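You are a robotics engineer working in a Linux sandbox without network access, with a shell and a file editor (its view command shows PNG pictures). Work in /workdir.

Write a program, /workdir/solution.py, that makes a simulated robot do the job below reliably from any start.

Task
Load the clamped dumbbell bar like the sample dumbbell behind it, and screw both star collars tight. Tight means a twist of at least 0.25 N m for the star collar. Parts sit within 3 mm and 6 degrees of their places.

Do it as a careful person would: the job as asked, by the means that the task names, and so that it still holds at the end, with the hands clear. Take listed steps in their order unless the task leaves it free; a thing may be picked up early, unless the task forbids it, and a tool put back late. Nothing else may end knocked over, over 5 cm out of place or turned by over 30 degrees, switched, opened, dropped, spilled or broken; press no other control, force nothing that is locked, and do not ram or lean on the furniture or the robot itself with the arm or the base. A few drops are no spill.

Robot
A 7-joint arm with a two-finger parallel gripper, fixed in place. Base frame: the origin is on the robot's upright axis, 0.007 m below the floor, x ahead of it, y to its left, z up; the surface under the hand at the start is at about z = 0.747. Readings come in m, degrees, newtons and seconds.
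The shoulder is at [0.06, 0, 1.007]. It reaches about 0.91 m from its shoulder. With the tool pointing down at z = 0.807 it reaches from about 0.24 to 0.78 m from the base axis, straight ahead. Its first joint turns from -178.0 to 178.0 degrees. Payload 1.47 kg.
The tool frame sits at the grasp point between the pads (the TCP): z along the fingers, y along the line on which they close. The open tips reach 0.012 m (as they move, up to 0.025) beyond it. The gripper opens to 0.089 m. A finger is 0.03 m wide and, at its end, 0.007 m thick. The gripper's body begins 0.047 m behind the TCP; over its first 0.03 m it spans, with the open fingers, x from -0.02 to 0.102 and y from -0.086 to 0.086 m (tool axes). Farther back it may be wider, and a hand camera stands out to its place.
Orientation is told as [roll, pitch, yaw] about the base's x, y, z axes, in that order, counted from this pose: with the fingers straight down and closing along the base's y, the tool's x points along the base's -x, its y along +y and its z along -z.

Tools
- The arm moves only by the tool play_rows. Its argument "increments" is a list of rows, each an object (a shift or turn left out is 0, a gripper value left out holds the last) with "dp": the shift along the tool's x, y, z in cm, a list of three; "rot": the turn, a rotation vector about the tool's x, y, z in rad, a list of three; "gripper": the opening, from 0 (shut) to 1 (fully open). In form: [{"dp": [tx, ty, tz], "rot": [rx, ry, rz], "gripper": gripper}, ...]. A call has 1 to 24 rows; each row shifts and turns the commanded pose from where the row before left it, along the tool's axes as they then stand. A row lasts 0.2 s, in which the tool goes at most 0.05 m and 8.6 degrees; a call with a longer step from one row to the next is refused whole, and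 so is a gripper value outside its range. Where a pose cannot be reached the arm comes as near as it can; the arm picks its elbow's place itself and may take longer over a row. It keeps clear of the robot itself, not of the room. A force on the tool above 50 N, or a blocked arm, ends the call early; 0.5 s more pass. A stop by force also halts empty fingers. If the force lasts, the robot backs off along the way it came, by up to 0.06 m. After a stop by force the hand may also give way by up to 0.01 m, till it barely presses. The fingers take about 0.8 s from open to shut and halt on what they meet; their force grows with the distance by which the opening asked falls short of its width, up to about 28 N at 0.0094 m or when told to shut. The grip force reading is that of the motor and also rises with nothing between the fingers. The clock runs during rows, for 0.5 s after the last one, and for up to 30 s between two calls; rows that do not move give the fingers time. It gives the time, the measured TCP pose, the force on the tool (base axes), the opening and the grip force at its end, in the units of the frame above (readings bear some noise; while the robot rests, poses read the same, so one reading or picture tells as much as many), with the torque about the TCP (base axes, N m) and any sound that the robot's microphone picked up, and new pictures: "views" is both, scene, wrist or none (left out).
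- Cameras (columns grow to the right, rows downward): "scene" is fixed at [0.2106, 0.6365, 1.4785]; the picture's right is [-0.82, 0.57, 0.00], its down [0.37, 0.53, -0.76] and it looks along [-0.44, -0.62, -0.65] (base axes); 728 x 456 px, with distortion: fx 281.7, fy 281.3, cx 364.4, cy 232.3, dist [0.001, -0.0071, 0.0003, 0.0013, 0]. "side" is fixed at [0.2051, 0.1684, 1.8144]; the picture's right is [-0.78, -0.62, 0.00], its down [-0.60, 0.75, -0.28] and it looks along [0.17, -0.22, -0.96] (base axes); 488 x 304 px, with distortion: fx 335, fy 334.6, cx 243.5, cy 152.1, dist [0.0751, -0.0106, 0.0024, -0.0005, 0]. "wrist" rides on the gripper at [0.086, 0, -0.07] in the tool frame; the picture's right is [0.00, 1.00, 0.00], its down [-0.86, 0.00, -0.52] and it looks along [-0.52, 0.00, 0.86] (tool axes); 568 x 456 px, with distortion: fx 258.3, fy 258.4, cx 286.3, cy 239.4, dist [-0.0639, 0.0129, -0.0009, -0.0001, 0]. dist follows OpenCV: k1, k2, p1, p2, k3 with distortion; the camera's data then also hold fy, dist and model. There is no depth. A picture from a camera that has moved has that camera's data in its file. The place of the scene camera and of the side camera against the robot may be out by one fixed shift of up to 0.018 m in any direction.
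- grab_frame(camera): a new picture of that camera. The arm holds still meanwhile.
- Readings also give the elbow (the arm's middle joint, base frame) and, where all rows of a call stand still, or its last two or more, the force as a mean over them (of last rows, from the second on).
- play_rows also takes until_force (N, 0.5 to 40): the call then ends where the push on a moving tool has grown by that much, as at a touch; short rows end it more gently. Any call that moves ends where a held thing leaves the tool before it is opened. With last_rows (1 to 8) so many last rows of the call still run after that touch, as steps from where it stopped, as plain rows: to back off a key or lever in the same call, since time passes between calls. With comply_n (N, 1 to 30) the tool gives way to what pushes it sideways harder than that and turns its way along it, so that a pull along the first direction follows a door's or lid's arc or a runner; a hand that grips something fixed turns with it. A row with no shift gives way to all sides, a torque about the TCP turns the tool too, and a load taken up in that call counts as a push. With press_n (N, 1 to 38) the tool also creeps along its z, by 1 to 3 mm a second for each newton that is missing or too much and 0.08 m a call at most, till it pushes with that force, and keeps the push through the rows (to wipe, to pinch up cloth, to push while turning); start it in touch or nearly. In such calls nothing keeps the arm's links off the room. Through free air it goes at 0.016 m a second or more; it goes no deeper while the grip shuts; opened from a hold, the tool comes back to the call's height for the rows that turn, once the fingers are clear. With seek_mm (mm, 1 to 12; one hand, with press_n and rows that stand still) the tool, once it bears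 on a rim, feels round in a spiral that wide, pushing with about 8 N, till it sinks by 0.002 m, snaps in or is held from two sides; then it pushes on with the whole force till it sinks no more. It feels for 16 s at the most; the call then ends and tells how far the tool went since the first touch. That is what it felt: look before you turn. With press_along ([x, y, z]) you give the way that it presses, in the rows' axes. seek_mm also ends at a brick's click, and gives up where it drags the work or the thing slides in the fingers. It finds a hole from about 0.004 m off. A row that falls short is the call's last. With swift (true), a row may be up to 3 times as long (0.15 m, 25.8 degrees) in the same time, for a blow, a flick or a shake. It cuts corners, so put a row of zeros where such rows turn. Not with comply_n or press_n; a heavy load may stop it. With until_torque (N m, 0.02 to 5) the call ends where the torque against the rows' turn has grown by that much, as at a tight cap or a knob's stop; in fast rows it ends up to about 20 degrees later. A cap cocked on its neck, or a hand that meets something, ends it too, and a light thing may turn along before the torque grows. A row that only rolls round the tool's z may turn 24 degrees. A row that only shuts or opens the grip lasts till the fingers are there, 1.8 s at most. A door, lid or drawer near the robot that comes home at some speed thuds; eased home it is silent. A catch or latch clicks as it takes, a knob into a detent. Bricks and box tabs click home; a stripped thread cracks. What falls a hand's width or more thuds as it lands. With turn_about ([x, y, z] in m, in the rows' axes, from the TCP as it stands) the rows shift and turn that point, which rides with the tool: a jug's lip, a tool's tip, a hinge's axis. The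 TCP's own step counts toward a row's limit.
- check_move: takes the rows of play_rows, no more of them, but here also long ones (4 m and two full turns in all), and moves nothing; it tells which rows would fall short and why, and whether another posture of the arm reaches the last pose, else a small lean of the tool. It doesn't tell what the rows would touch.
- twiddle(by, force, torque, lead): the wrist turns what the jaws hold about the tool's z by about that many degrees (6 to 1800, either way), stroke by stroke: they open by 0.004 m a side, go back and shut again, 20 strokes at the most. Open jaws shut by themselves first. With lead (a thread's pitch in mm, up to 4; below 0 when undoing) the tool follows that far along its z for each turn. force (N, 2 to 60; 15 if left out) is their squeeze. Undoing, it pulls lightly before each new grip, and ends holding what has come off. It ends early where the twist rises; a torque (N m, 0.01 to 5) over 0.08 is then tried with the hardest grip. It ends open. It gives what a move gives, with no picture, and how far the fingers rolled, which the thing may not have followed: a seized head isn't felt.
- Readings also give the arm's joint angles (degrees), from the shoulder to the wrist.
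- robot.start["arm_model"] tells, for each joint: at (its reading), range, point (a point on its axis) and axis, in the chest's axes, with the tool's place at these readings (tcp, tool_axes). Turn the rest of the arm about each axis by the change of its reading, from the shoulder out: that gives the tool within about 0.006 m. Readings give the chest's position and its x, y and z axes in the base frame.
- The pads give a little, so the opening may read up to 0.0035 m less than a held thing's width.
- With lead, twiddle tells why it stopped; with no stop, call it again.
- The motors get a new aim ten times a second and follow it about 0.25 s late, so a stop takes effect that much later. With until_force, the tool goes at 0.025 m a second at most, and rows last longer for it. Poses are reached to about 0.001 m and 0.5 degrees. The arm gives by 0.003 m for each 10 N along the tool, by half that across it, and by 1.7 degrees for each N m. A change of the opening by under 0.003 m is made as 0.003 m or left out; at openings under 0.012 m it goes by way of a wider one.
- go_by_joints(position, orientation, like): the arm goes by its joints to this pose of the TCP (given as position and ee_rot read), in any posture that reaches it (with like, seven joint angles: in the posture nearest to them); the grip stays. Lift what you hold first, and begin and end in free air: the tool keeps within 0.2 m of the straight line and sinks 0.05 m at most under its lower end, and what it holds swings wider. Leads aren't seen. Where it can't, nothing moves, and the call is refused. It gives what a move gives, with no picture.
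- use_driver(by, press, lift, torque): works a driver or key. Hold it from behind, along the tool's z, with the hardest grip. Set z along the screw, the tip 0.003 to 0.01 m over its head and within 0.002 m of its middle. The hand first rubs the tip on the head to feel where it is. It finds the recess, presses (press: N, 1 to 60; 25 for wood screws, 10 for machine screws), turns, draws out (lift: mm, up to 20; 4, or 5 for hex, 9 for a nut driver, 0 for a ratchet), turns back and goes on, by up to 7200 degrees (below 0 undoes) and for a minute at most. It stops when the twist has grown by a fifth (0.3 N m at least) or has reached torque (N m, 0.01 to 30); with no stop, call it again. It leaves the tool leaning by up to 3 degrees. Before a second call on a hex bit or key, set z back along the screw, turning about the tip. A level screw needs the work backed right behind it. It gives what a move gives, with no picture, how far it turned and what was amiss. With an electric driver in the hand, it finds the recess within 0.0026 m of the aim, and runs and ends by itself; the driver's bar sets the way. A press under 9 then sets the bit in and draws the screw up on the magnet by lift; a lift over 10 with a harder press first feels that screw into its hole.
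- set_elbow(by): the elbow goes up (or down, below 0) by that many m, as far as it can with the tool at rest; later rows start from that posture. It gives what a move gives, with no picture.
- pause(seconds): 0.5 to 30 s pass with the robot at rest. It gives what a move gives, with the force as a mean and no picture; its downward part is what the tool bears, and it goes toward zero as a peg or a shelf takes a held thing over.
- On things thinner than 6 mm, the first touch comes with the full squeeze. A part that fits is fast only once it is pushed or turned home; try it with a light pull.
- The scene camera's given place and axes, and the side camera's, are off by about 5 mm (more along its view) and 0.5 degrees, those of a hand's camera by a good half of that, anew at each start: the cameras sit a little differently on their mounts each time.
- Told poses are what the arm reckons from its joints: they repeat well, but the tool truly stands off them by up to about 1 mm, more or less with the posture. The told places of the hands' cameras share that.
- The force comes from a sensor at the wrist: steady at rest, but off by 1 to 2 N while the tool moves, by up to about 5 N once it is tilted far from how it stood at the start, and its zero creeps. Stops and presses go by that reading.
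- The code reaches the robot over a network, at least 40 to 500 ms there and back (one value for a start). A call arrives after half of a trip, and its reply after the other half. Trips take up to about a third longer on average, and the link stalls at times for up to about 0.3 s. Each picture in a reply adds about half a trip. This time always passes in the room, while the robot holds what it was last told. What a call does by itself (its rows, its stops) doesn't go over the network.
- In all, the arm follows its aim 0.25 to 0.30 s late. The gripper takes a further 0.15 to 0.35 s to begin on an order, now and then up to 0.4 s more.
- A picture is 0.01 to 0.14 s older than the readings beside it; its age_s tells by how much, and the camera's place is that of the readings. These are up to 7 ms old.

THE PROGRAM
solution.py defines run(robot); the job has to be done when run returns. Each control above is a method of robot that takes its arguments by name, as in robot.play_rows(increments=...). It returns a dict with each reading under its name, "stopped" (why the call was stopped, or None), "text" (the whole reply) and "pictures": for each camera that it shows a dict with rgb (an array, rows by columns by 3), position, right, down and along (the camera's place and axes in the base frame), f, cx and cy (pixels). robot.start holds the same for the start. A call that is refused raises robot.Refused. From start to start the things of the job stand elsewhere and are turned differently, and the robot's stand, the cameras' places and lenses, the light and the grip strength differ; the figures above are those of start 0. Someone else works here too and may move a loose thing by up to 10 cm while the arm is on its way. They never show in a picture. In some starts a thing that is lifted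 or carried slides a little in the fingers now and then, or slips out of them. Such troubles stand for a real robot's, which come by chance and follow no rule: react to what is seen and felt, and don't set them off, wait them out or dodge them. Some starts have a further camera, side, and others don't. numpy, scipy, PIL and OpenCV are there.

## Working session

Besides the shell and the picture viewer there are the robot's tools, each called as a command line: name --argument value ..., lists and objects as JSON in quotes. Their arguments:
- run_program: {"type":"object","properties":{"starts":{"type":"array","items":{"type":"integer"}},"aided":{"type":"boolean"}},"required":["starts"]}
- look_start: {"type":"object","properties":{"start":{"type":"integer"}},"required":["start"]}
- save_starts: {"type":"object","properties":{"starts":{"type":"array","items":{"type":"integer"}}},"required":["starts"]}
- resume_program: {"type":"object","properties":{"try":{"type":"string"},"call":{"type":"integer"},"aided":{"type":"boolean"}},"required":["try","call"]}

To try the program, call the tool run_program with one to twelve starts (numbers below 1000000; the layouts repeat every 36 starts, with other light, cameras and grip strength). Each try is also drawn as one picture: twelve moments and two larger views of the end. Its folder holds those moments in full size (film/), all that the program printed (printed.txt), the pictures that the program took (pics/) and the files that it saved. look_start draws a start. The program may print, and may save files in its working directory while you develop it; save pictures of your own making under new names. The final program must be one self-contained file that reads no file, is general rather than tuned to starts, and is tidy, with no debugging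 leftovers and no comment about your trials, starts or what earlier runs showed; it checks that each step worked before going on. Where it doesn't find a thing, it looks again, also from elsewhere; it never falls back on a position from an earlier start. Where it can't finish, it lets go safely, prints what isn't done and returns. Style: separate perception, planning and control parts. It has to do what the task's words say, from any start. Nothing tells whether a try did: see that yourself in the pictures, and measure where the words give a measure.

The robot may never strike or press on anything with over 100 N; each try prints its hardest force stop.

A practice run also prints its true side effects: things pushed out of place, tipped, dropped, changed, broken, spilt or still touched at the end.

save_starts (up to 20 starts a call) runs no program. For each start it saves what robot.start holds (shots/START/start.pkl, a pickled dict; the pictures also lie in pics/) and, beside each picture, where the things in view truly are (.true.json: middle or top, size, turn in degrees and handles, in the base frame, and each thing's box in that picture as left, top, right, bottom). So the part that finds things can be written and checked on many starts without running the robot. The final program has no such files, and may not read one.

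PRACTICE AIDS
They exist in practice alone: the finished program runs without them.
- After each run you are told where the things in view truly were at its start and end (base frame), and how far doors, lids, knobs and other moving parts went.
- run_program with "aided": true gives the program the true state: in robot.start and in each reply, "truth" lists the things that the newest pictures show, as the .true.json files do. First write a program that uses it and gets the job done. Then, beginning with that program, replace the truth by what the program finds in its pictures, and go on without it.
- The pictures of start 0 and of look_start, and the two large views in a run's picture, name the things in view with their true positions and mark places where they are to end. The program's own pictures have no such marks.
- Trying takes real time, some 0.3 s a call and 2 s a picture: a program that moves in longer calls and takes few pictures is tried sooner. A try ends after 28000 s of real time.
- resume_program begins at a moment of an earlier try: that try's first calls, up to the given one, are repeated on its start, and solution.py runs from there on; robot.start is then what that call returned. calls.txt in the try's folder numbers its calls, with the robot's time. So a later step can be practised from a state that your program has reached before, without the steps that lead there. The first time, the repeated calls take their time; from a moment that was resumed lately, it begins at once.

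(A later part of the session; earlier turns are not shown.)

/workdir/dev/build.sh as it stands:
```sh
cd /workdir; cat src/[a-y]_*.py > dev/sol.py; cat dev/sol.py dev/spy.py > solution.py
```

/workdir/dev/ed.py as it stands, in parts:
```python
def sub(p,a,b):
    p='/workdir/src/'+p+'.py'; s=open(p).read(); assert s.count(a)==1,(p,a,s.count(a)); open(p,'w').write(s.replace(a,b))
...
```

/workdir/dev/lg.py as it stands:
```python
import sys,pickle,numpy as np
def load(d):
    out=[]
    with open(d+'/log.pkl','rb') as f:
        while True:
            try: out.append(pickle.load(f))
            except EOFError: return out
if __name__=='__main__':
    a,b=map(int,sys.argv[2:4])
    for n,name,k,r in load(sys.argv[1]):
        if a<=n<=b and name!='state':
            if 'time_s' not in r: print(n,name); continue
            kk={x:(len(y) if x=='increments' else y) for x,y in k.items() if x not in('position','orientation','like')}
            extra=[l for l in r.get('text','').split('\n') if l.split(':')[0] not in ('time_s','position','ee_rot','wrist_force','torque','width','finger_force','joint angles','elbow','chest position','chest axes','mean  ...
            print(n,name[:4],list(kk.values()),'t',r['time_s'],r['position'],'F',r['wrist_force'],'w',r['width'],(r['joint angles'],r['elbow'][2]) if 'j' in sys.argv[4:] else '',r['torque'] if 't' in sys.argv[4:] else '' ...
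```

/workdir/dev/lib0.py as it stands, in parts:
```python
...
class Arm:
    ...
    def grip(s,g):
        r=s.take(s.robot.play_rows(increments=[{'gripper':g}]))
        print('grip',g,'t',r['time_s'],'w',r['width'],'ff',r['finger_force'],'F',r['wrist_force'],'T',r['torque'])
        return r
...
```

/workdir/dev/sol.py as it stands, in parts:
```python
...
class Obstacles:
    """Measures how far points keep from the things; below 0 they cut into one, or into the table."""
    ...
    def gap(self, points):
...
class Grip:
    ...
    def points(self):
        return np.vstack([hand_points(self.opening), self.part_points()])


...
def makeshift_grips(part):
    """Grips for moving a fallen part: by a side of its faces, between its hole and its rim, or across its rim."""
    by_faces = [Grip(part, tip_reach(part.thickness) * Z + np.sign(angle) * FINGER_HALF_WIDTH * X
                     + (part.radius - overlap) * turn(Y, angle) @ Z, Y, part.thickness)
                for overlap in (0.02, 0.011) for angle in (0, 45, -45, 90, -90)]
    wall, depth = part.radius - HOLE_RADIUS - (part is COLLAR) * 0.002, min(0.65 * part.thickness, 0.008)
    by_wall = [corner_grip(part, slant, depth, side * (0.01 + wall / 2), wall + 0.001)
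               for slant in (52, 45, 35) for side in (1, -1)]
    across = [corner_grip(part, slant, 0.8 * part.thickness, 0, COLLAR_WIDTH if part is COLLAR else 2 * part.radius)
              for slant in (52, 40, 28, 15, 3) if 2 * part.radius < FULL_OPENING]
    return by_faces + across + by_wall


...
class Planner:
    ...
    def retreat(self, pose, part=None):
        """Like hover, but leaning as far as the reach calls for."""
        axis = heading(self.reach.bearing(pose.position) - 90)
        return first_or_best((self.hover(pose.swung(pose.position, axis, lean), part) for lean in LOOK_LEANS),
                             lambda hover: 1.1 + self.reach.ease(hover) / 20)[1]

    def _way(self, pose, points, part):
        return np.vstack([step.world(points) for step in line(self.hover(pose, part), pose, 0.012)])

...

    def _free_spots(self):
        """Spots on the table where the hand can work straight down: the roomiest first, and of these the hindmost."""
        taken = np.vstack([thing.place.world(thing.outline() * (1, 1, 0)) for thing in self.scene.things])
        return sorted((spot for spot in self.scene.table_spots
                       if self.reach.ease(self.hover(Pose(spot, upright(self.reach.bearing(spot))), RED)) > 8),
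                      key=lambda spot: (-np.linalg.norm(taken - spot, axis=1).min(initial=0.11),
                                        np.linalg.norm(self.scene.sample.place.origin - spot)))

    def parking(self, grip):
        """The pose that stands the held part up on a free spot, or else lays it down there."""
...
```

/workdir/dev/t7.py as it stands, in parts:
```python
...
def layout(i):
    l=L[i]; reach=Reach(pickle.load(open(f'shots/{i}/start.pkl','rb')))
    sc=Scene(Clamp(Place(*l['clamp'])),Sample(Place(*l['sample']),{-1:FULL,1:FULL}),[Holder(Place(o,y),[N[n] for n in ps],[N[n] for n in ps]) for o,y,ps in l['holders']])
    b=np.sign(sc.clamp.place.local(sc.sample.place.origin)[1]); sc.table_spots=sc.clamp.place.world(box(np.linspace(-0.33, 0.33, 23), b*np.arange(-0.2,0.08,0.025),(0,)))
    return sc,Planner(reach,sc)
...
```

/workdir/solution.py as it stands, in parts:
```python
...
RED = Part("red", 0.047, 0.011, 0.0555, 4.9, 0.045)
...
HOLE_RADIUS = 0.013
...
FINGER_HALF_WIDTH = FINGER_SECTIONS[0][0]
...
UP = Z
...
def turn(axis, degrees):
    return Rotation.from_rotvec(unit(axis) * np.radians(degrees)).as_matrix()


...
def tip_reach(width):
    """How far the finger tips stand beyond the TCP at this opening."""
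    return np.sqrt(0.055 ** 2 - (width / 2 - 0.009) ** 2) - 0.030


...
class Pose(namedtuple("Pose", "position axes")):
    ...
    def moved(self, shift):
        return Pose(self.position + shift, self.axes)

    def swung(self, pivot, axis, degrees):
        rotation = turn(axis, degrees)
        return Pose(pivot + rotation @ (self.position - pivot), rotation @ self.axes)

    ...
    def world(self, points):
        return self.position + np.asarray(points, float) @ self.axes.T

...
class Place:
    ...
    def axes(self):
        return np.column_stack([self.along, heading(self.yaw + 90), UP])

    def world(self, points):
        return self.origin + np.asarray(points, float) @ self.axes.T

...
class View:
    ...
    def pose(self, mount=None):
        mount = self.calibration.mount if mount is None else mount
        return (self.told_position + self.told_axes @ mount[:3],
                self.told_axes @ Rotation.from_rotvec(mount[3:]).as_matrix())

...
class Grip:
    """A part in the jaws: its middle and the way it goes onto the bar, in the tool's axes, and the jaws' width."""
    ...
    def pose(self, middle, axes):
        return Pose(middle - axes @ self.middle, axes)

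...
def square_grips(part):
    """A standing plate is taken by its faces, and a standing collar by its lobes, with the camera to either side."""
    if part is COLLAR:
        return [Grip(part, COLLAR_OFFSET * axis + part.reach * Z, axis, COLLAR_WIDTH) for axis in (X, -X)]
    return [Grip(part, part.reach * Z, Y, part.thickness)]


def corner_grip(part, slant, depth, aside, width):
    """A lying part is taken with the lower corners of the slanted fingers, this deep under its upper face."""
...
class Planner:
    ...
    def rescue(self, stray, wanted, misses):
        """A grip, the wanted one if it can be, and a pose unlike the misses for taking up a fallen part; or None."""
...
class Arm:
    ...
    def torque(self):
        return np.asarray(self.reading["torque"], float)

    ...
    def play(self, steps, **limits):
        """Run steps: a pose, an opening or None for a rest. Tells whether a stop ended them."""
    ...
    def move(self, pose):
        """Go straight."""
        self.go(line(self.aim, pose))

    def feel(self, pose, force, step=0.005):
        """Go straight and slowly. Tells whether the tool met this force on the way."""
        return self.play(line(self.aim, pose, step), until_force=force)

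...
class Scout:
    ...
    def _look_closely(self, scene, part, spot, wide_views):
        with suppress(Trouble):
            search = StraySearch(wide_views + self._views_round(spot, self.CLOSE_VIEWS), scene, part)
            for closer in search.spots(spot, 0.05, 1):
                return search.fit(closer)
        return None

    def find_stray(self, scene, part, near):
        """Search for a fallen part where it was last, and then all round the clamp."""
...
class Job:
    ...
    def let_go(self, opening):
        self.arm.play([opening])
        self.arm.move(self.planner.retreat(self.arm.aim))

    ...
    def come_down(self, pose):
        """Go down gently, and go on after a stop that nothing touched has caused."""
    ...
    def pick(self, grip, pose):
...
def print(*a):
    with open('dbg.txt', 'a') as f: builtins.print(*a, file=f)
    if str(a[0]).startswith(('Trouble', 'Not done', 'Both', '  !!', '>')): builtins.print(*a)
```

```bash
cd /workdir && cat src/p_arm.py src/q_scout.py
```

```text
# ======================================================================================
# Control
# ======================================================================================

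REST = [None] * 3


class Arm:
    """Moves the tool. Rows count from the commanded pose, which is tracked here as aim."""

    def __init__(self, robot, reach):
        self.robot, self.reach = robot, reach
        self.reading = robot.start
        self.aim, self.holding = self.pose, False

    @property
    def pose(self):
        axes = Rotation.from_euler("xyz", self.reading["ee_rot"], degrees=True).as_matrix() @ TOOL_AT_ZERO
        return Pose(np.asarray(self.reading["position"], float), axes)

    @property
    def force(self):
        return np.asarray(self.reading.get("mean force", self.reading["wrist_force"]), float)

    @property
    def torque(self):
        return np.asarray(self.reading["torque"], float)

    @property
    def width(self):
        return self.reading["width"]

    def _row(self, step):
        if step is None:
            return {}
        if not isinstance(step, Pose):
            self.holding = False
            return {"gripper": float(np.clip(step / FULL_OPENING, 0, 1))}
        before, self.aim = self.aim, step
        return {"dp": (100 * before.local(step.position)).tolist(),
                "rot": Rotation.from_matrix(before.axes.T @ step.axes).as_rotvec().tolist()}

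    def play(self, steps, **limits):
        """Run steps: a pose, an opening or None for a rest. Tells whether a stop ended them."""
        for first in range(0, len(steps), 24):
            rows = [self._row(step) for step in steps[first:first + 24]]
            self.reading = self.robot.play_rows(increments=rows, **limits)
            stop, fell_short = self.reading["stopped"] or "", "out of reach" in self.reading["text"]
            if stop or fell_short:
                self.aim = self.pose
            if self.holding and ("left the tool" in stop or self.width < 0.003):
                self.holding = False
                raise Trouble("the part has slipped out of the fingers")
            if fell_short:
                raise Trouble("a pose is out of reach")
            if stop:
                return True
        return False

    def grasp(self, grip):
        self.play([0.0])
        if not grip.fits(self.width):
            raise Trouble(f"the fingers closed to {1000 * self.width:.0f} mm")
        self.holding = True

    def recentre(self, share=0.5):
        """At rest in free air the measured pose shows where the commanded one has crept to."""
        twist = Rotation.from_matrix(self.aim.axes.T @ self.pose.axes).as_rotvec()
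        self.aim = Pose(self.aim.position + share * (self.pose.position - self.aim.position),
                        self.aim.axes @ Rotation.from_rotvec(share * twist).as_matrix())

    def jump(self, pose):
        """Go by the joints, into the posture that the plans count on."""
        angles = Rotation.from_matrix(pose.axes @ TOOL_AT_ZERO).as_euler("xyz", degrees=True)
        joints = self.reach.joints(pose)
        if joints is None:
            raise Trouble("a pose is out of reach")
        self.reading = self.robot.go_by_joints(position=pose.position.tolist(), orientation=angles.tolist(),
                                               like=joints.tolist())
        self.aim = self.pose
        self.play(REST)

    def go(self, steps):
        if self.play(steps + REST):
            raise Trouble("the arm was stopped on its way: " + self.reading["stopped"])

    def move(self, pose):
        """Go straight."""
        self.go(line(self.aim, pose))

    def feel(self, pose, force, step=0.005):
        """Go straight and slowly. Tells whether the tool met this force on the way."""
        return self.play(line(self.aim, pose, step), until_force=force)

    def bear_down(self, force):
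        """Sink onto what is just under the fingers till it bears this force."""
        self.play(REST)
        unloaded = self.force
        self.feel(self.aim.moved(-3 * STAND_OFF * UP), 4, 0.001)
        for _ in range(6):
            self.play([self.aim.moved(-0.002 * UP)] + REST)
            if (self.force - unloaded)[2] > force:
                return
        raise Trouble("there is nothing under the fingers")

    def travel(self, pose, opening=None):
        """Go through the free air over the things, and straighten the arm's swivel where it has wandered."""
        self.go([opening] + self.reach.arc(self.aim, pose))
        if abs(self.reading["joint angles"][2]) > 12:
            with suppress(self.robot.Refused):
                self.jump(pose)
        self.recentre()


class Spanner:
    """Works the hand like a spanner on one collar. face is how far out the collar's inner face stands."""

    def __init__(self, arm, scene, side, stroke, face):
        self.arm, self.stroke, self.face = arm, stroke, face
        self.inward, self.bar_middle, self.seat = scene.inward(side), scene.on_bar(side, 0), scene.seat(side)
        self.free_torques = {}

    @property
    def lean(self):
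        return np.degrees(Rotation.from_matrix(self.arm.aim.axes @ self.stroke.axes.T).as_rotvec() @ self.inward)

    @property
    def twist(self):
        return self.free_torque(self.lean) - self.arm.torque @ self.inward

    def free_torque(self, lean):
        """What the sensor shows at this lean when nothing resists."""
        return np.interp(lean, *zip(*sorted(self.free_torques.items())))

    def pose(self, lean):
        middle = self.bar_middle - (self.face + COLLAR.thickness / 2) * self.inward
        return self.stroke.grip.pose(middle, turn(self.inward, lean) @ self.stroke.axes)

    def swing(self, lean, opening=COLLAR_OPENING):
        """Set the opening and go freely round the bar's axis to this lean."""
        leans = np.linspace(self.lean, lean, int(abs(lean - self.lean) / 7.5) + 2)
        self.arm.go([opening, None, *map(self.pose, leans[1:])])
        self.arm.recentre()
        self.free_torques[lean] = self.arm.torque @ self.inward

    def screw(self, degrees, pace, limit=None):
        """Turn on along the thread, pace degrees a row. Tells whether the twist grew by the limit."""
        lean, face, poses = self.lean, self.face, []
        for angle in np.linspace(0, degrees, int(np.ceil(degrees / pace)) + 1)[1:]:
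            self.face = max(face - THREAD_PITCH * angle / 360, self.seat)
            poses.append(self.pose(lean + angle))
        if limit is None:
            return self.arm.play(poses + [None, None])
        drift = max(self.free_torque(lean) - self.free_torque(lean + degrees), 0) * min(24 / len(poses), 1)
        stopped = self.arm.play(poses, until_torque=limit + drift)
        self.face = max(face - THREAD_PITCH * (self.lean - lean) / 360, self.seat)
        return stopped or self.twist > limit

    def full_stroke(self):
        """Take hold anew and turn; slowly when the seat is near. Tells whether the collar resisted."""
        self.swing(self.stroke.first)
        self.arm.grasp(self.stroke.grip)
        pace, limit = (5, 0.45) if self.face - self.seat > 0.002 else (1.25, 0.3)
        return self.screw(self.stroke.last - self.stroke.first, pace, limit)

    def nip_up(self):
        """Turn on in small steps. Tells whether the collar has stood the full twist three times."""
        firm = 0
        for _ in np.arange(0, min(8, self.stroke.last + 1 - self.lean), 0.5):
            self.screw(0.5, 0.5)
            print("    twist %.2f w=%.1f" % (self.twist, 1000 * self.arm.width))  #dbg
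            firm += self.twist > TIGHT
            if firm == 3:
                return True
        return False

    def catch_thread(self):
        """Turn the collar into the thread and try it with a pull, which takes it off the bar if it has not caught."""
        for _ in range(3):
            if self.lean < self.stroke.last - 4:
                self.screw(self.stroke.last - self.lean, 4, 0.5)
        relaxed = self.arm.aim
        self.arm.play([None])
        caught = self.arm.feel(relaxed.moved(-0.013 * self.inward), 8, 0.001)
        print("  pull", caught, np.round(1000 * (self.arm.pose.position - relaxed.position) @ self.inward, 1))  #dbg
        if caught:
            self.arm.play([relaxed, None])
        return caught


class Scout:
    """Takes the wrist camera round and works out where the things stand."""
    SWEEP = range(-120, 121, 30)
    # Distance, turn from the bearing, and tilt.
    CLAMP_VIEWS = ((0.28, 80, 35), (0.25, 80, 0), (0.24, 0, 15), (0.25, -80, 0), (0.28, -80, 35))
    WIDE_VIEWS = ((0.35, 50, 10), (0.35, -50, 10))
    CLOSE_VIEWS = ((0.29, -75, -8), (0.28, 0, 0), (0.29, 75, -8))
    YAWS = np.arange(0, 180, 3)

    def __init__(self, robot, arm, reach):
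        self.robot, self.arm, self.reach = robot, arm, reach
        self.calibration = Calibration()

    def view(self):
        return View(self.robot.grab_frame(camera="wrist")["pictures"]["wrist"], self.arm.width, self.calibration)

    def _view_of(self, target, distance, camera_yaw, tilt, lean_axis=None):
        self.arm.travel(self.reach.viewpoint(target, distance, camera_yaw, tilt, lean_axis), FULL_OPENING)
        return self.view()

    def _views_round(self, target, stations):
        bearing = self.reach.bearing(target)
        return [self._view_of(target, distance, bearing + swing, tilt) for distance, swing, tilt in stations]

    def _view_across(self, place, point, distance, tilt):
        """A picture in which the thing's length runs from left to right."""
        target = place.world(point)
        yaw = place.yaw + 90 * np.sign(place.axes[:, 1] @ self.reach.outward(target))
        return self._view_of(target, distance, yaw, tilt, heading(yaw - 90))

    def _view_over(self, place, distance):
        return self._view_across(place, (0, 0, 0.02), distance, 15)

    def _overview(self, bearing):
        """A picture of the table toward this bearing, and the best match of the clamp in it."""
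        axes = turn(heading(bearing - 90), 33) @ upright(bearing)
        pose = Pose(self.reach.shoulder + 0.46 * heading(bearing), axes).at_height(ROUGH_TABLE_Z + 0.44)
        try:
            self.arm.jump(pose)
        except self.robot.Refused:
            self.arm.travel(pose)
        view = self.view()
        middle = pose.moved(0.08 * heading(bearing)).at_height(ROUGH_TABLE_Z).position
        self.calibration.table_colour = table_colour(view, middle)
        view.sort_colours()
        (score, place), = Search([view], middle, 0.3, 0.005).best(clamp_pattern, self.YAWS[::2])
        print("overview %d %.2f" % (bearing, score))  #dbg
        return view, score, place

    def _find_clamp(self):
        own = self.reach.bearing(self.arm.aim.position)
        for bearing in sorted(self.SWEEP, key=lambda bearing: abs(bearing - 0.7 * own)):
            view, score, place = self._overview(bearing)
            if score > 0.3 and abs(self.reach.bearing(place.origin) - bearing) > 5:
                view, score, place = self._overview(self.reach.bearing(place.origin))
            if score < 0.36:
                continue
            self.calibration.mount = np.zeros(6)
            views = [view, *self._views_round(place.origin + 0.06 * UP, self.CLAMP_VIEWS)]
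            (_, place), = Search(views, place.origin, 0.03, 0.003).best(clamp_pattern, self.YAWS)
            clamp = Clamp(place)
            if fit(views, [clamp], calibrate=True)[0] > GOOD_FIT:
                return clamp, views
        raise Trouble("the clamp with the bar is not to be seen")

    def _read_holder(self, place):
        """A holder and its parts; it is looked at again while a slot seems empty."""
        holder, views = Holder(place), []
        for distance in (0.29, 0.24, 0.33):
            views.append(self._view_over(holder.place, distance))
            for _ in range(2):
                self.calibration.wood_tone = wood_tone(views[-1], holder.place)
                views[-1].sort_colours()
                holder.parts = [new or old for new, old in zip(read_slots(views[-1], holder.place), holder.frames)]
                fit(views, [holder])
            holder.frames = list(holder.parts)
            print("holder", [p and p.name for p in holder.parts])  #dbg
            if all(holder.parts):
                break
        return holder, views

    def _read_sample(self, place):
        """Both ends' loads; an end is looked at again till two readings agree."""
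        sample, readings, views = Sample(place, {-1: [RED], 1: [RED]}), {-1: [], 1: []}, []
        for distance, side in product((0.27, 0.24, 0.31), (-1, 1)):
            views.append(self._view_across(sample.place, (side * 0.095, 0, RED.radius), distance, CAMERA_PITCH))
            fit(views, [sample])
            load, sample.place = read_load(views[-1], sample.place, side)
            print("load", side, load and [p.name for p in load])  #dbg
            if load:
                readings[side].append(load)
                sample.loads[side] = max(readings[side], key=(readings[-1] + readings[1]).count) + [COLLAR]
                fit(views, [sample])
            if all((readings[-1] + readings[1]).count(load[:-1]) > 1 for load in sample.loads.values()):
                return sample, views
        raise Trouble("the sample's plates can't be made out")

    def survey(self):
        self.calibration = Calibration()
        self.arm.play([FULL_OPENING])
        clamp, views = self._find_clamp()
        search = Search(views, clamp.place.origin, 0.4, 0.004)
        (_, place), = search.best(sample_pattern, self.YAWS)
        sample, sample_views = self._read_sample(place)
        scene = Scene(clamp, sample, [])
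        views = views + sample_views
        for _, place in search.best(holder_pattern, self.YAWS, 2):
            holder, holder_views = self._read_holder(place)
            scene.holders.append(holder)
            views += holder_views
        shares = fit(views, scene.things, calibrate=True)
        print("survey", np.round(shares, 2))  #dbg
        if min(shares) < 0.75:
            raise Trouble("the holders and the sample can't be made out")
        scene.table_spots = table_spots(views, scene)
        return scene

    def find_again(self, scene, thing):
        """Search round a loose thing's last place, from one side after another."""
        last, views = thing.place, []
        for distance, swing in ((0.33, 0), (0.38, 50), (0.38, -50)):
            views.append(self._view_over(Place(last.origin, last.yaw + swing), distance))
            found = Search(views, last.origin, 0.13, 0.004).best(thing.pattern, last.yaw + np.arange(-60, 61, 3), 3, 0.02)
            for place in [last] + [place for _, place in found]:
                thing.place = place
                share, = fit(views, [thing], scene.besides(thing))
                print("  again", type(thing).__name__, "%.2f" % share, np.round(1000 * last.local(thing.place.origin), 1), round(thing.place.yaw - last.yaw, 1))  #dbg
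                if share > 0.75:
                    return
        thing.place = last
        raise Trouble("a thing is not to be found again")

    def survey_again(self, scene):
        for thing in scene.loose:
            self.find_again(scene, thing)

    def _look_closely(self, scene, part, spot, wide_views):
        with suppress(Trouble):
            search = StraySearch(wide_views + self._views_round(spot, self.CLOSE_VIEWS), scene, part)
            for closer in search.spots(spot, 0.05, 1):
                return search.fit(closer)
        return None

    def find_stray(self, scene, part, near):
        """Search for a fallen part where it was last, and then all round the clamp."""
        middle = scene.clamp.place.origin
        for region in [np.r_[near[:2], middle[2]], *(middle + 0.2 * heading(yaw) for yaw in range(0, 360, 72))]:
            with suppress(Trouble):
                views = self._views_round(region, self.WIDE_VIEWS)
                for spot in StraySearch(views, scene, part).spots(region, 0.22, 2):
                    stray = self._look_closely(scene, part, spot, views)
                    if stray:
                        return stray
        raise Trouble(f"the fallen {part.name} part is not to be seen")

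    def held_middle(self, plate):
        return held_middle(self.view(), self.arm.pose, plate)

    def confirm(self, scene, thing):
        """Refine the thing's place from where the hand is."""
        before = thing.place  #dbg
        share, = fit([self.view()], [thing], scene.besides(thing))
        print("  confirm %.2f" % share, np.round(1000 * before.local(thing.place.origin), 1), round(thing.place.yaw - before.yaw, 1))  #dbg
        if share < GOOD_FIT:
            raise Trouble("a thing is no longer where it was")
```

```bash
cd /workdir && cat src/r_job.py src/y_run.py; cat tmp/wall.txt; cat dev/resume.py
```

```text
class Job:
    """The steps of the job. Each begins and ends with the empty hand over the things."""
    TRIES = 6

    def __init__(self, robot):
        self.reach = Reach(robot.start)
        self.arm = Arm(robot, self.reach)
        self.scout = Scout(robot, self.arm, self.reach)
        self.scene = self.planner = None
        # Of the part that is on its way: where it was last, the grip on it, and whether it is on the bar.
        self.last_place, self.grip, self.hung = None, None, False
        self.misses, self.undone = [], []

    def run(self):
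        with self.noting_failure("nothing is loaded"):
            self.scene = self.attempt("finding the things", self.scout.survey)
            self.planner = Planner(self.reach, self.scene)
            sides = self.planner.sides()
            for side in sides:
                with self.noting_failure("an end of the bar lacks parts"):
                    for part in self.scene.sample.loads[side]:
                        self.load(side, part)
            for side in reversed(sides):
                if COLLAR in self.scene.clamp.loads[side]:
                    with self.noting_failure("a collar is not tight"):
                        self.attempt("tightening a collar", self.tighten, side)

    @contextmanager
    def noting_failure(self, consequence):
        try:
            yield
        except Trouble as step:
            self.undone.append(f"{step} has failed, so {consequence}")

    def load(self, side, part):
        """A part that no holder has is searched for like a fallen one."""
        in_stock = any(part in holder.parts for holder in self.scene.holders)
        self.last_place, self.hung = None if in_stock else self.scene.on_bar(side, BAR_TIP), False
        self.attempt(f"putting on a {part.name} part", self.put_on, side, part)

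    def attempt(self, name, step, *arguments):
        for number in range(self.TRIES):
            print("== t=%.0f call %d" % (self.arm.reading["time_s"], self.arm.robot.calls), name, arguments[:1])  #dbg
            self.arm.robot.checkpoint(self)  #dbg
            try:
                if number and self.scene:
                    self.scout.survey_again(self.scene)
                return step(*arguments)
            except (Trouble, self.arm.robot.Refused) as trouble:
                print(f"Trouble in {name}: {trouble}.")
                self.withdraw()
        raise Trouble(name)

    def withdraw(self):
        """Set down what the hand holds, and get it clear."""
        if self.arm.holding and self.grip and not self.hung:
            with suppress(Trouble):
                self.set_down()
        if self.grip:
            self.last_place, self.grip = self.arm.pose.position, None
        if self.scene:
            with suppress(Trouble):
                self.let_go(self.arm.width + 0.006)
            with suppress(Trouble):
                self.arm.feel(self.arm.aim.at_height(self.planner.hover(self.arm.aim).position[2]), 12)

    def let_go(self, opening):
        self.arm.play([opening])
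        self.arm.move(self.planner.retreat(self.arm.aim))

    def come_over(self, pose, opening):
        self.arm.travel(self.planner.hover(pose), opening)

    def come_down(self, pose):
        """Go down gently, and go on after a stop that nothing touched has caused."""
        for _ in range(3):
            if not self.arm.feel(pose, 6):
                return
            if "near the robot" not in self.arm.reading["stopped"]:
                break
        raise Trouble("the hand met something on its way down")

    def along_bar(self, side, point):
        return side * self.scene.clamp.place.local(point)[0]

    def drag(self, pose, shift):
        """Press a fingertip onto what lies under it and draw that along."""
        self.come_over(pose, 0.0)
        self.come_down(pose)
        self.arm.bear_down(9)
        print("  on it", self.arm.force, self.arm.pose.position - pose.position)  #dbg
        self.arm.feel(self.arm.aim.moved(shift), 20, 0.002)
        self.arm.play(REST)
        print("  dragged", self.arm.force, self.arm.pose.position - pose.position)  #dbg
        self.arm.play(line(self.arm.aim, self.arm.aim.at_height(pose.position[2]), 0.002))
        self.let_go(0.0)

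    def slide_holder(self, holder, shift):
        pose, opening = self.planner.frame_hold(holder)
        self.come_over(pose, opening)
        self.come_down(pose)
        self.arm.play([None, 0.0])
        for _ in range(2):
            lag = (pose.position + shift - self.arm.pose.position) * (1, 1, 0)
            if self.arm.feel(self.arm.aim.moved(lag), 28, 0.002):
                raise Trouble("a holder does not slide")
            print("  slid w=%.1f" % (1000 * self.arm.width), self.arm.force, self.arm.pose.position - pose.position)  #dbg
        self.arm.play([pose.moved(shift), None])
        self.let_go(opening)

    def make_room(self, grip, side):
        """Move what is in the part's way, as little as will do. Returns where to take the part from."""
        for _ in range(self.TRIES):
            source = self.planner.source(grip, side)
            hindrance = self.planner.hindrance(grip, side, source)
            if not hindrance:
                return source
            thing, shift = hindrance
            print("  room", type(thing).__name__, shift)  #dbg
            self.scout.find_again(self.scene, thing)
            if thing is self.scene.sample:
                self.drag(*self.planner.on_sample(shift))
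            else:
                self.slide_holder(thing, shift)
            self.scout.find_again(self.scene, thing)
        raise Trouble("things stay in the way")

    def find_in_holder(self, grip, side):
        """The pose for taking a part out of its slot, after a last look from right above."""
        holder, slot, _, pose = self.make_room(grip, side)
        self.come_over(pose, grip.opening)
        before = holder.place
        self.scout.confirm(self.scene, holder)
        pose = grip.pose(holder.middle(slot), turn(UP, holder.place.yaw - before.yaw) @ pose.axes)
        holder.parts[slot] = None
        return pose

    def pick(self, grip, pose):
        self.last_place = pose.world(grip.middle)
        self.misses.append(pose)
        self.come_over(pose, grip.opening)
        self.come_down(pose)
        self.arm.play([None])
        self.arm.grasp(grip)
        self.grip, self.misses = grip, []

    def set_down(self):
        """Bring the held part to a free spot of the table."""
        grip, pose = self.grip, self.planner.parking(self.grip)
        if self.arm.feel(self.planner.retreat(self.arm.aim, grip.part), 12 + grip.part.weight):
            raise Trouble("the part is caught")
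        self.arm.travel(self.planner.hover(pose.moved(0.012 * UP), grip.part))
        self.come_down(pose.moved(0.012 * UP))
        self.arm.play([None])
        self.arm.feel(pose.moved(-0.008 * UP), 2 + grip.part.weight, 0.001)
        print("  set down", np.round(1000 * (self.arm.pose.position - pose.position), 1), self.arm.force)  #dbg
        self.last_place, self.grip = pose.world(grip.middle), None
        self.let_go(grip.opening)

    def take(self, grip, side):
        """Grasp a part in its slot or where it has fallen; one that lies badly is first drawn out and stood up."""
        if self.last_place is None:
            return self.pick(grip, self.find_in_holder(grip, side))
        for _ in range(self.TRIES):
            stray = self.scout.find_stray(self.scene, grip.part, self.last_place)
            self.last_place, rescue = stray.middle, self.planner.rescue(stray, grip, self.misses)
            if not rescue:
                self.drag(*self.planner.on_stray(stray))
                continue
            self.pick(*rescue)
            print("  rescue", np.round(1000 * self.grip.middle), np.round(self.grip.axis, 2), "w=%.1f" % (1000 * self.arm.width))  #dbg
            if self.grip is grip:
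                return None
            self.set_down()
        raise Trouble("the part does not stay upright")

    def on_bar(self, side, grip, axes, face):
        """The pose that holds the part on the bar's axis with its inner face this far out."""
        return grip.pose(self.scene.on_bar(side, face + grip.part.thickness / 2), axes)

    def carry_to_tip(self, side, grip, axes):
        way_up = line(self.arm.aim, self.planner.hover(self.arm.aim, grip.part), 0.006)
        self.arm.go(way_up[:5] + line(way_up[4], way_up[-1]))
        print("  took w=%.1f" % (1000 * self.arm.width), self.arm.force)  #dbg
        pose = self.on_bar(side, grip, axes, BAR_TIP + STAND_OFF)
        run_up = self.planner.run_up(grip, side, pose)
        self.arm.travel(self.planner.hover(run_up, grip.part))
        self.come_down(run_up)
        self.come_down(pose)
        self.arm.play(REST)
        self.arm.recentre(1)

    def push_on(self, side, grip, axes, face, goal):
        """Push the part gently along the bar. Tells how far out its inner face ends."""
        way = [face]
        while way[-1] > goal:
            way.append(max(way[-1] - (0.001 if way[-1] > THREAD_START - 0.003 else 0.003), goal))
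        try:
            self.arm.play([self.on_bar(side, grip, axes, step) for step in way], until_force=3 + grip.part.weight)
        finally:
            face = self.along_bar(side, self.arm.pose.world(grip.middle)) - grip.part.thickness / 2
            self.hung = face < BAR_TIP - 0.002
        return face

    def ease_on(self, side, grip, axes, goal):
        """Push again and again, giving way where the bar leads the part. Tells how far in its inner face has got."""
        face, deepest, stalls = BAR_TIP + 0.003, np.inf, 0
        self.arm.play([self.on_bar(side, grip, axes, face)] + REST)
        unloaded, along = self.arm.force, self.scene.clamp.place.along
        while stalls < 2:
            face = self.push_on(side, grip, axes, face, goal)
            deepest, stalls = min(deepest, face), stalls + (face > deepest - 0.0003)
            print("  reached %.1f of %.1f" % (1000 * face, 1000 * goal), np.round(1000 * grip.middle, 1), np.round((self.arm.force - unloaded) @ self.scene.clamp.place.axes, 1))  #dbg
            if not goal + 0.001 < deepest < BAR_TIP - 0.0008:
                break
            self.arm.play(REST)
            lead = np.cross(along, np.cross(self.arm.force - unloaded, along))
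            give = 0.001 * lead / max(np.linalg.norm(lead), 1.5)
            print("    give", np.round(1000 * give @ self.scene.clamp.place.axes, 1))  #dbg
            grip.middle = self.arm.pose.moved(give).local(self.scene.on_bar(side, face + grip.part.thickness / 2))
        return deepest

    def slip_on(self, side, grip, guesses, goal, enough):
        """Feel round for the hole till the part's inner face gets in far enough. Tells how far out it ends."""
        axes = self.arm.aim.axes
        for grip.middle in guesses:
            face = self.ease_on(side, grip, axes, goal)
            if face < enough:
                return face
            self.arm.play([self.on_bar(side, grip, axes, BAR_TIP + 0.003), None])
            self.hung = False
        raise Trouble("the part does not go onto the bar")

    def hang_plate(self, side, plate):
        grip, = square_grips(plate)
        self.take(grip, side)
        self.carry_to_tip(side, grip, self.planner.offer(grip, side))
        guesses = [self.scout.held_middle(plate), *grip.guesses()]
        self.slip_on(side, grip, guesses, self.scene.stack_face(side) + FINGER_ROOM, BAR_TIP - 0.013)
        self.let_go(grip.width + 0.006)

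    def start_collar(self, side):
        stroke = self.planner.stroke(side)
        grip = stroke.grip
        self.take(grip, side)
        self.carry_to_tip(side, grip, turn(self.scene.inward(side), stroke.rest) @ stroke.axes)
        for _ in range(3):
            spanner = Spanner(self.arm, self.scene, side, stroke, BAR_TIP + STAND_OFF)
            spanner.swing(stroke.last, None)
            spanner.swing(stroke.first, None)
            spanner.face = self.slip_on(side, grip, grip.guesses(), THREAD_START - 0.005, THREAD_START + 0.003) - 0.001
            self.hung = spanner.catch_thread()
            if self.hung:
                spanner.swing(stroke.rest)
                return self.let_go(COLLAR_OPENING)
        raise Trouble("the thread does not catch")

    def touch_stack(self, side, force):
        """Push along the bar from beyond its tip. Tells how far out the outermost part's outer face stands."""
        start, inward = THREAD_START + COLLAR.thickness + STAND_OFF, self.scene.inward(side)
        pose = self.planner.straddle(side, start)
        self.come_over(pose, STRADDLE_OPENING)
        self.come_down(pose)
        self.arm.play([None])
        self.arm.feel(pose.moved((start - self.scene.stack_face(side) + 0.012) * inward), force, 0.0025)
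        face = self.along_bar(side, self.arm.pose.position) - FINGER_HALF_WIDTH
        self.arm.play(line(self.arm.aim, self.arm.aim.moved(-STAND_OFF * inward)) + [None])
        self.arm.move(self.planner.hover(self.arm.aim))
        return face

    def put_on(self, side, part):
        """Put a plate on and push it home, or start a collar on its thread."""
        if not self.hung:
            self.start_collar(side) if part is COLLAR else self.hang_plate(side, part)
        self.last_place, self.grip = self.scene.on_bar(side, BAR_TIP), None
        short = self.touch_stack(side, 5 if part is COLLAR else 10) - part.thickness - self.scene.stack_face(side)
        print("  short %.1f" % (1000 * short))  #dbg
        self.hung = -0.004 < short < BAR_TIP - 0.001 - self.scene.stack_face(side)
        if not self.hung:
            raise Trouble("the part is not on the bar")
        if short > 0.0025 and part is not COLLAR:
            raise Trouble(f"the plate stops {1000 * short:.0f} mm short of its place")
        self.scene.clamp.loads[side].append(part)

    def tighten(self, side):
        stroke = self.planner.stroke(side)
        spanner = Spanner(self.arm, self.scene, side, stroke, self.touch_stack(side, 5) - COLLAR.thickness)
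        turns = 1.2 * (spanner.face - spanner.seat) / THREAD_PITCH + 0.5
        self.come_over(spanner.pose(stroke.rest), COLLAR_OPENING)
        self.come_down(spanner.pose(stroke.rest))
        spanner.swing(stroke.last)
        tight = False
        for _ in range(int(360 * turns / (stroke.last - stroke.first))):
            tight = spanner.full_stroke() and spanner.nip_up()
            print("  stroke w=%.1f lean %.0f left %.1f twist %.2f" % (1000 * self.arm.width, spanner.lean, 1000 * (spanner.face - spanner.seat), spanner.twist), np.round(self.arm.force @ self.scene.clamp.place.axes, 1), self.arm.reading["joint angles"][2])  #dbg
            if tight:
                break
        spanner.swing(stroke.rest)
        self.let_go(COLLAR_OPENING)
        if not tight:
            raise Trouble("the collar is not tight yet")
        short = self.touch_stack(side, 5) - self.scene.stack_face(side)
        print("  short %.1f" % (1000 * short))  #dbg
        if abs(short) > 0.003:
            raise Trouble(f"the collar binds {1000 * short:.0f} mm off its place")


def run(robot):
    robot = Spy(robot)  #dbg
    job = Job(robot)
    job.run()
    print(f"Not done: {'; '.join(job.undone)}." if job.undone else
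          "Both ends are loaded like the sample and both collars are tight.")
part=PART; near=scene.clamp.place.world(NEAR)
for depth,slant in TRIALS:
    depth/=1000
    stray=scout._look_closely(scene,part,near,[]) or scout.find_stray(scene,part,near)
    near=stray.middle
    wall=part.radius-HOLE_RADIUS-(part is COLLAR)*0.002
    globals()['makeshift_grips']=lambda part:[corner_grip(part,slant,depth,side*(0.01+wall/2),wall+0.001) for side in (1,-1)]
    res=planner.rescue(stray,square_grips(part)[0],[])
    if not res: print('> no plan',stray); break
    g,p=res; stage='pick'; w=0
    try:
        job.pick(g,p); w=arm.width; stage='lift'
        up=planner.retreat(arm.aim,part); arm.feel(up,17); stage='turn'
        mid=p.moved(0.14*UP); arm.move(mid)
        arm.move(mid.swung(mid.position,np.cross(UP,p.axes[:,2]),70)); arm.move(mid); stage='lay'
        job.come_down(p.moved(0.012*UP)); arm.feel(p.moved(-0.004*UP),6,0.001); stage='ok %.1f'%(1000*(arm.pose.position-p.position)[2])
    except Trouble as t: stage+=' FAIL '+str(t)[:30]
    print('>',depth,slant,'w %.1f'%(1000*w),stage)
    job.let_go(g.opening)
"""usage: resume.py rundir call 'python code using job'"""
import sys,subprocess; sys.path.insert(0,'dev')
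from lg import load
subprocess.run(['sh','dev/build.sh'])
L=load(sys.argv[1]); n=int(sys.argv[2])
st=[r for c,name,k,r in L if name=='state' and c<=n][-1]
if 'spots' not in st['scene']:
    import st as S; st['scene']['spots']=S.surveyed(sys.argv[1])[1].table_spots.tolist()
first={k:L[0][3][k] for k in ('arm_model','chest position')}
code='\n'.join('        '+l for l in sys.argv[3].split('\n'))
open('solution.py','a').write(f'''
def run(robot):
    st={st!r}
    robot.start.update({first!r})
    robot=Spy(robot); robot.calls={n}
    job=Job(robot); N={{p.name:p for p in (*PLATES,COLLAR)}}; N[None]=None
    job.scout.calibration.mount=np.array(st['mount']); job.scout.calibration.table_colour=np.array(st['colour']); job.scout.calibration.wood_tone=st.get('tone',st.get('hue',35)+10)
    pl=lambda p: Place(np.array(p[0]),p[1]); ld=lambda d: {{s:[N[n] for n in l] for s,l in d.items()}}
    s=st['scene']
    job.scene=Scene(Clamp(pl(s['clamp'][0]),ld(s['clamp'][1])),Sample(pl(s['sample'][0]),ld(s['sample'][1])),[Holder(pl(p),[N[n] for n in l],[N[n] for n in (f[0] if f else l)]) for p,l,*f in s['holders']])
    job.scene.table_spots=np.array(s['spots']); job.planner=Planner(job.reach,job.scene); arm,scout,scene,planner,reach=job.arm,job.scout,job.scene,job.planner,job.reach
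    if 1:
{code}
''')
```

```bash
cd /workdir && cat > tmp/wall2.txt <<'EOF'
part=RED; near=scene.clamp.place.world((-0.313,-0.004,0.005))
wall=part.radius-HOLE_RADIUS
def chord(slant):
    w=0.085; up=turn(Y,90-slant)@X
    corner=tip_reach(w)*Z-FINGER_HALF_WIDTH*X
    return [Grip(part,corner+(0.0095-part.thickness/2)*up+s*np.cross(up,Y),-up,w) for s in (0.0205+0.0095/np.tan(np.radians(slant)),)]
def walls(depth,slant): return [corner_grip(part,slant,depth/1000,side*(0.01+wall/2),wall+0.001) for side in (1,-1)]
def vchord(): return [Grip(part,(tip_reach(0.085)-0.004)*Z+s*(0.015+0.0205)*X,Z*1.0+1e-3*X,0.085) for s in (1,-1)]
for name,gs in [('w7/52',walls(7,52)),('w9.5/45',walls(9.5,45)),('w5/45',walls(5,45)),('vchord',vchord()),('w7/60',walls(7,60))]:
    stray=scout._look_closely(scene,part,near,[]) or scout.find_stray(scene,part,near)
    near=stray.middle
    globals()['makeshift_grips']=lambda part:gs
    res=planner.rescue(stray,square_grips(part)[0],[])
    if not res: print('> no plan',name,stray.middle); continue
    g,p=res; stage='pick'; w=0
    try:
        job.pick(g,p); w=arm.width; stage='lift'
        for k in range(8):
            arm.play([arm.aim.moved(0.003*UP),None,None]); print('>  ',k,'w %.1f'%(1000*arm.width),np.round(arm.force,1),np.round(arm.torque@p.axes,2),arm.reading['finger_force'])
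        mid=p.moved(0.14*UP); arm.feel(mid,17); stage='turn'
        arm.move(mid.swung(mid.position,np.cross(UP,p.axes[:,2]),50)); arm.move(mid); stage='lay'
        job.come_down(p.moved(0.012*UP)); arm.feel(p.moved(-0.004*UP),6,0.001); stage='ok %.1f'%(1000*(arm.pose.position-p.position)[2])
    except Trouble as t: stage+=' FAIL '+str(t)[:30]
    print('>',name,'w %.1f'%(1000*w),stage)
    job.let_go(g.opening)
EOF
dev/py dev/resume.py runs/034_start168 150 "$(cat tmp/wall2.txt)"; tail -5 solution.py; ls runs | tail -5
```

```text
                arm.move(mid.swung(mid.position,np.cross(UP,p.axes[:,2]),50)); arm.move(mid); stage='lay'
                job.come_down(p.moved(0.012*UP)); arm.feel(p.moved(-0.004*UP),6,0.001); stage='ok %.1f'%(1000*(arm.pose.position-p.position)[2])
            except Trouble as t: stage+=' FAIL '+str(t)[:30]
            print('>',name,'w %.1f'%(1000*w),stage)
            job.let_go(g.opening)
034_start166
034_start167
034_start168
034_start169
035_start168
```

resume_program --try "034_start168" --call 150 --aided true

```text
start 168: the program ran to its end; ended at 728 s after 136 calls; force stops 0; side effects: none; picture: runs/036_start168/film.png
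truly, at the start (base frame, m): red weight plate middle [0.206, 0.511, 0.793], turned 34.0 degrees; red weight plate middle [0.132, 0.62, 0.793], turned 34.0 degrees; blue weight plate middle [0.256, 0.438, 0.783], turned 34.0 degrees; blue weight plate middle [0.156, 0.584, 0.783], turned 34.0 degrees; yellow weight plate middle [0.231, 0.475, 0.775], turned 34.0 degrees; red weight plate middle [0.415, 0.325, 0.793], turned 46.0 degrees; red weight plate middle [0.509, 0.233, 0.793], turned 46.0 degrees; blue weight plate middle [0.383, 0.356, 0.783], turned 46.0 degrees; blue weight plate middle [0.478, 0.264, 0.783], turned 46.0 degrees; yellow weight plate middle [0.541, 0.202, 0.775], turned 46.0 degrees; star collar middle [0.181, 0.547, 0.774], turned -55.0 degrees; star collar middle [0.446, 0.294, 0.774], turned -43.0 degrees; slotted plate holder middle [0.462, 0.279, 0.751], turned -44.0 degrees; sample dumbbell middle [0.58, 0.533, 0.785], turned -44.0 degrees
truly, at the end (base frame, m): red weight plate middle [0.625, 0.267, 0.743], turned -8.0 degrees; red weight plate middle [0.132, 0.62, 0.794], turned 34.0 degrees; blue weight plate middle [0.258, 0.435, 0.783], turned 80.0 degrees; blue weight plate middle [0.156, 0.584, 0.783], turned 34.0 degrees; yellow weight plate middle [0.238, 0.456, 0.771], turned 98.0 degrees; red weight plate middle [0.408, 0.329, 0.794], turned 45.0 degrees; red weight plate middle [0.503, 0.237, 0.794], turned 45.0 degrees; blue weight plate middle [0.377, 0.36, 0.783], turned 45.0 degrees; blue weight plate middle [0.471, 0.268, 0.783], turned 45.0 degrees; yellow weight plate middle [0.534, 0.206, 0.775], turned 46.0 degrees; star collar middle [0.178, 0.546, 0.774], turned 34.0 degrees; star collar middle [0.439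, 0.297, 0.774], turned -120.0 degrees; slotted plate holder middle [0.454, 0.282, 0.751], turned -45.0 degrees; black pulley wheel middle [0.873, -0.141, 0.749], turned -46.0 degrees; sample dumbbell middle [0.58, 0.533, 0.785], turned -44.0 degrees
>   0 w 34.9 [ 5.8  2.4 -4.3] [-0.    0.01 -0.25] 28.4
>   1 w 34.9 [ 5.1  2.7 -6.2] [-0.07  0.06 -0.25] 27.9
>   2 w 34.9 [ 4.2  2.5 -6. ] [-0.06  0.08 -0.24] 27.8
>   3 w 34.9 [ 4.1  2.4 -6.1] [-0.13  0.05 -0.26] 27.9
>   4 w 34.6 [ 4.   2.  -5.6] [-0.01  0.09 -0.23] 27.7
>   5 w 34.6 [ 0.5  0.1 -5.4] [-0.01  0.01 -0.13] 27.7
>   6 w 34.6 [ 0.8  0.2 -5. ] [ 0.06 -0.04 -0.13] 27.8
>   7 w 34.6 [ 1.1  0.3 -4.4] [ 0.08 -0.11 -0.13] 28.1
> w7/52 w 34.9 ok 6.1
>   0 w 36.8 [-2.  -1.5 -2.4] [ 0.23  0.03 -0.08] 27.5
>   1 w 35.8 [-1.6 -1.7 -1.7] [ 0.27  0.06 -0.17] 28.0
>   2 w 35.2 [-1.  -1.7 -0.9] [ 0.21  0.11 -0.2 ] 27.6
>   3 w 34.9 [-1.2 -2.  -2.4] [ 0.34  0.1  -0.1 ] 27.7
>   4 w 34.9 [-1.6 -1.3 -5.4] [0.41 0.08 0.1 ] 28.3
>   5 w 34.9 [-2.  -1.3 -5.5] [0.47 0.12 0.11] 28.0
>   6 w 34.9 [-1.5 -1.1 -5.6] [0.38 0.08 0.12] 28.0
>   7 w 34.9 [-1.8 -1.3 -5.8] [0.44 0.09 0.11] 28.0
> w9.5/45 w 37.1 ok 5.3
>   0 w 34.6 [ 3.5  1.5 -4.5] [0.5  0.05 0.2 ] 28.1
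>   1 w 34.6 [ 3.2  1.6 -5.1] [0.49 0.06 0.21] 27.5
>   2 w 34.6 [ 2.3  1.1 -5.5] [0.49 0.06 0.2 ] 27.3
>   3 w 34.6 [ 2.1  0.9 -6. ] [0.5  0.08 0.23] 27.6
  !! call 236 t 597.4 stopped in row 3: the held thing left the tool; the commanded pose is now the measured one {}
> w5/45 w 34.9 lift FAIL the part has slipped out of th
  !! call 253 t 642.9 stopped in row 1: the held thing left the tool; the commanded pose is now the measured one {}
> vchord w 0.0 pick FAIL the fingers closed to 38 mm
>   0 w 34.9 [ 1.4 -0.3 -3.7] [ 0.21 -0.01 -0.11] 28.0
>   1 w 34.9 [ 1.6 -0.3 -4.9] [ 0.18  0.   -0.14] 27.0
>   2 w 34.9 [ 1.5  0.1 -4.9] [ 0.17 -0.04 -0.13] 27.6
>   3 w 34.9 [ 1.5  0.1 -5.3] [ 0.16  0.03 -0.14] 28.3
>   4 w 34.9 [ 1.6  0.  -4.8] [ 0.18 -0.04 -0.14] 27.7
>   5 w 34.9 [ 2.  -0.  -4.8] [ 0.23 -0.03 -0.14] 28.0
>   6 w 34.9 [ 1.6  0.1 -4.7] [ 0.18 -0.05 -0.14] 27.5
>   7 w 34.9 [ 1.5  0.2 -5.1] [ 0.17 -0.03 -0.13] 27.6
> w7/60 w 34.9 ok 0.2
```

```bash
cd /workdir && cat dev/t18.py; cat dev/ed.py; cat dev/drop.py
```

```text
import sys; A=sys.argv[1]; sys.argv[1]='[]'
from t7 import *
for i in eval(A):
    sc,P=layout(i); o=[len(P._free_spots())]
    for part in (RED,YELLOW,COLLAR):
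        g=makeshift_grips(part)[-1]; sq=square_grips(part)[0]; s=part.name[0]
        try:
            for k in range(4):
                q=P.parking(g); st=Stray(part,q.world(g.middle),q.axes@g.axis); s+='_' if abs(st.axis[2])>0.5 else '|'
                if k==0: s+=str((1000*sc.clamp.place.local(st.middle))[:2].round())
                g,p=P.rescue(st,sq,[])
                if g is sq: break
        except Trouble as e: s+=' FAIL '+str(e)[20:28]
        o.append(s)
    print(i,*o,flush=True)
def sub(p,a,b):
    p='/workdir/src/'+p+'.py'; s=open(p).read(); assert s.count(a)==1,(p,a,s.count(a)); open(p,'w').write(s.replace(a,b))
def between(p,a,b,new):
    p='/workdir/src/'+p+'.py'; s=open(p).read(); i=s.index(a); j=s.index(b,i) if b else len(s); open(p,'w').write(s[:i]+new+s[j:])

def run(robot):
    robot=Spy(robot); job=Job(robot); job.TRIES=4
    rng=np.random.default_rng(int(abs(sum(robot.start['position']))*1e4))
    plan={'at':None}
    play=Arm.play
    def faulty(self,steps,**k):
        if self.holding and plan['at'] is not None and any(isinstance(s,Pose) for s in steps):
            if plan['at']<1:
                n=int(plan['at']*len(steps)); plan['at']=None
                play(self,steps[:n]+[self.width+0.008]+steps[n:n+2]+[None,None])
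                print('> dropped at',np.round(1000*job.scene.clamp.place.local(self.pose.position)),'call',robot.calls)
                raise Trouble('test drop')
            plan['at']-=1
        return play(self,steps,**k)
    Arm.play=faulty
    try:
        job.scene=job.attempt("finding the things",job.scout.survey); job.planner=Planner(job.reach,job.scene)
        a,b=job.planner.sides()
        for side,part in [(a,p) for p in (*PLATES,COLLAR)]:
            plan.update(at=rng.uniform(0.4,4.9))
            try: job.load(side,part); print('> done',part.name)
            except Trouble: print('> FAILED',part.name); job.grip=None
    except Trouble as t: print('Not done',t)
```

```bash
cd /workdir && cp -r src tmp/src_036 && cat > tmp/e.py <<'EOF'
from ed import *
sub('n_plan',"""min(0.65 * part.thickness, 0.008)""","""min(0.72 * part.thickness, 0.008)""")
sub('n_plan',"""for slant in (52, 45, 35) for side""","""for slant in (60, 52, 45, 35) for side""")
sub('n_plan','''    def _free_spots(self):''','''    def lift_off(self, grip, pose):
        """The pose raised so that the part won't drag on the table, where no bar is overhead."""
        raised = pose.moved(0.02 * UP)
        return raised if Obstacles([self.scene.clamp]).gap(self._way(raised, grip.points(), grip.part)) > 0 else pose

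    def _free_spots(self):''')
sub('r_job','''        if self.arm.feel(self.planner.retreat(self.arm.aim, grip.part), 12 + grip.part.weight):
''','''        self.arm.feel(self.planner.lift_off(grip, self.arm.aim), 6 + grip.part.weight, 0.002)
        if self.arm.feel(self.planner.retreat(self.arm.aim, grip.part), 12 + grip.part.weight):
''')
EOF
PYTHONPATH=dev dev/py tmp/e.py; sh dev/build.sh; cat > dev/t27.py <<'EOF'
import sys; A=sys.argv[1]; sys.argv[1]='[]'
from t7 import *
for i in eval(A):
    sc,P=layout(i); o=[]
    for n in (-8,-7,-6,-5):
        g=makeshift_grips(RED)[n]
        try:
            q=P.parking(g); o.append('_' if abs((q.axes@g.axis)[2])>0.5 else '|')
        except Trouble as e: o.append('F')
    print(i,''.join(o),end='; ',flush=True)
EOF
time dev/py dev/t27.py 'range(0,36,2)'
```

```text
0 ||||; 2 ||||; 4 ||||; 6 ||||; 8 ||||; 10 ||||; 12 ||||; 14 ||||; 16 ||||; 18 ||||; 20 ||||; 22 ||||; 24 ||||; 26 ||||; 28 ||||; 30 ||||; 32 ||||; 34 ||||; 
real	0m30.494s
user	0m30.791s
sys	0m0.107s
```

```bash
cd /workdir && for d in runs/034_start*; do echo $d; grep -E "stray red|== .*red|FAILED red|done red" $d/dbg.txt $d/printed.txt -h | cut -c1-110 | head -12; done 2>/dev/null | head -110
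```

```text
runs/034_start162
== t=52 call 31 putting on a red part (1,)
== t=89 call 45 putting on a red part (1,)
  stray red 0.72 0.95 [271.9 561.6 745.6] [-0.03 -0.03 -1.  ]
  stray red 0.74 0.94 [688.7 182.1 745. ] [-0.04 -0.   -1.  ]
== t=272 call 112 putting on a red part (1,)
  stray red 0.75 0.92 [674.6 184.5 745. ] [-0.06 -0.03 -1.  ]
== t=362 call 148 putting on a red part (1,)
  stray red 0.71 0.98 [684.4 348.5 745. ] [-0.01  0.01 -1.  ]
  stray red 0.36 0.31 [688.7 184.2 788.8] [0.5  0.87 0.  ]
> done red
> done red
runs/034_start163
== t=40 call 27 putting on a red part (-1,)
== t=88 call 47 putting on a red part (-1,)
  stray red 0.39 0.28 [505.5 283.4 787.1] [-0.55  0.84 -0.01]
  stray red 0.36 0.33 [616.  269.7 786.5] [1. 0. 0.]
> done red
> done red
runs/034_start164
== t=49 call 31 putting on a red part (-1,)
== t=74 call 42 putting on a red part (-1,)
  stray red 0.41 0.31 [414.8 215.  799. ] [-0.85  0.52 -0.02]
== t=159 call 77 putting on a red part (-1,)
  stray red 0.45 0.33 [528.4 242.3 791.2] [-0.66  0.75 -0.01]
> done red
> done red
runs/034_start165
== t=48 call 31 putting on a red part (1,)
== t=71 call 41 putting on a red part (1,)
  stray red 0.36 0.35 [213.6 441.2 796.3] [-0.79  0.62 -0.01]
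> done red
> done red
runs/034_start166
== t=50 call 30 putting on a red part (-1,)
== t=74 call 41 putting on a red part (-1,)
  stray red 0.40 0.30 [319.  368.2 787.3] [-0.81  0.58 -0.01]
> done red
> done red
runs/034_start167
== t=52 call 33 putting on a red part (-1,)
== t=94 call 49 putting on a red part (-1,)
  stray red 0.38 0.32 [554.7 199.9 787.6] [ 0.59 -0.8   0.01]
> done red
> done red
runs/034_start168
== t=60 call 33 putting on a red part (1,)
== t=95 call 47 putting on a red part (1,)
  stray red 0.61 0.67 [272.8 546.5 758.2] [-0.25 -0.19 -0.95]
== t=186 call 84 putting on a red part (1,)
  stray red 0.62 0.73 [271.9 535.3 760.3] [-0.31 -0.19 -0.93]
  stray red 0.80 0.91 [611.8 280.4 742.9] [-0.06 -0.05 -1.  ]
== t=372 call 150 putting on a red part (1,)
  stray red 0.80 0.92 [601.6 273.4 742.9] [-0.07 -0.02 -1.  ]
> FAILED red
> FAILED red
runs/034_start169
== t=52 call 33 putting on a red part (1,)
== t=100 call 55 putting on a red part (1,)
  stray red 0.35 0.27 [224.  626.1 794.3] [ 0.71 -0.71  0.02]
  stray red 0.34 0.31 [618.  355.1 794.2] [1. 0. 0.]
> done red
> done red
```

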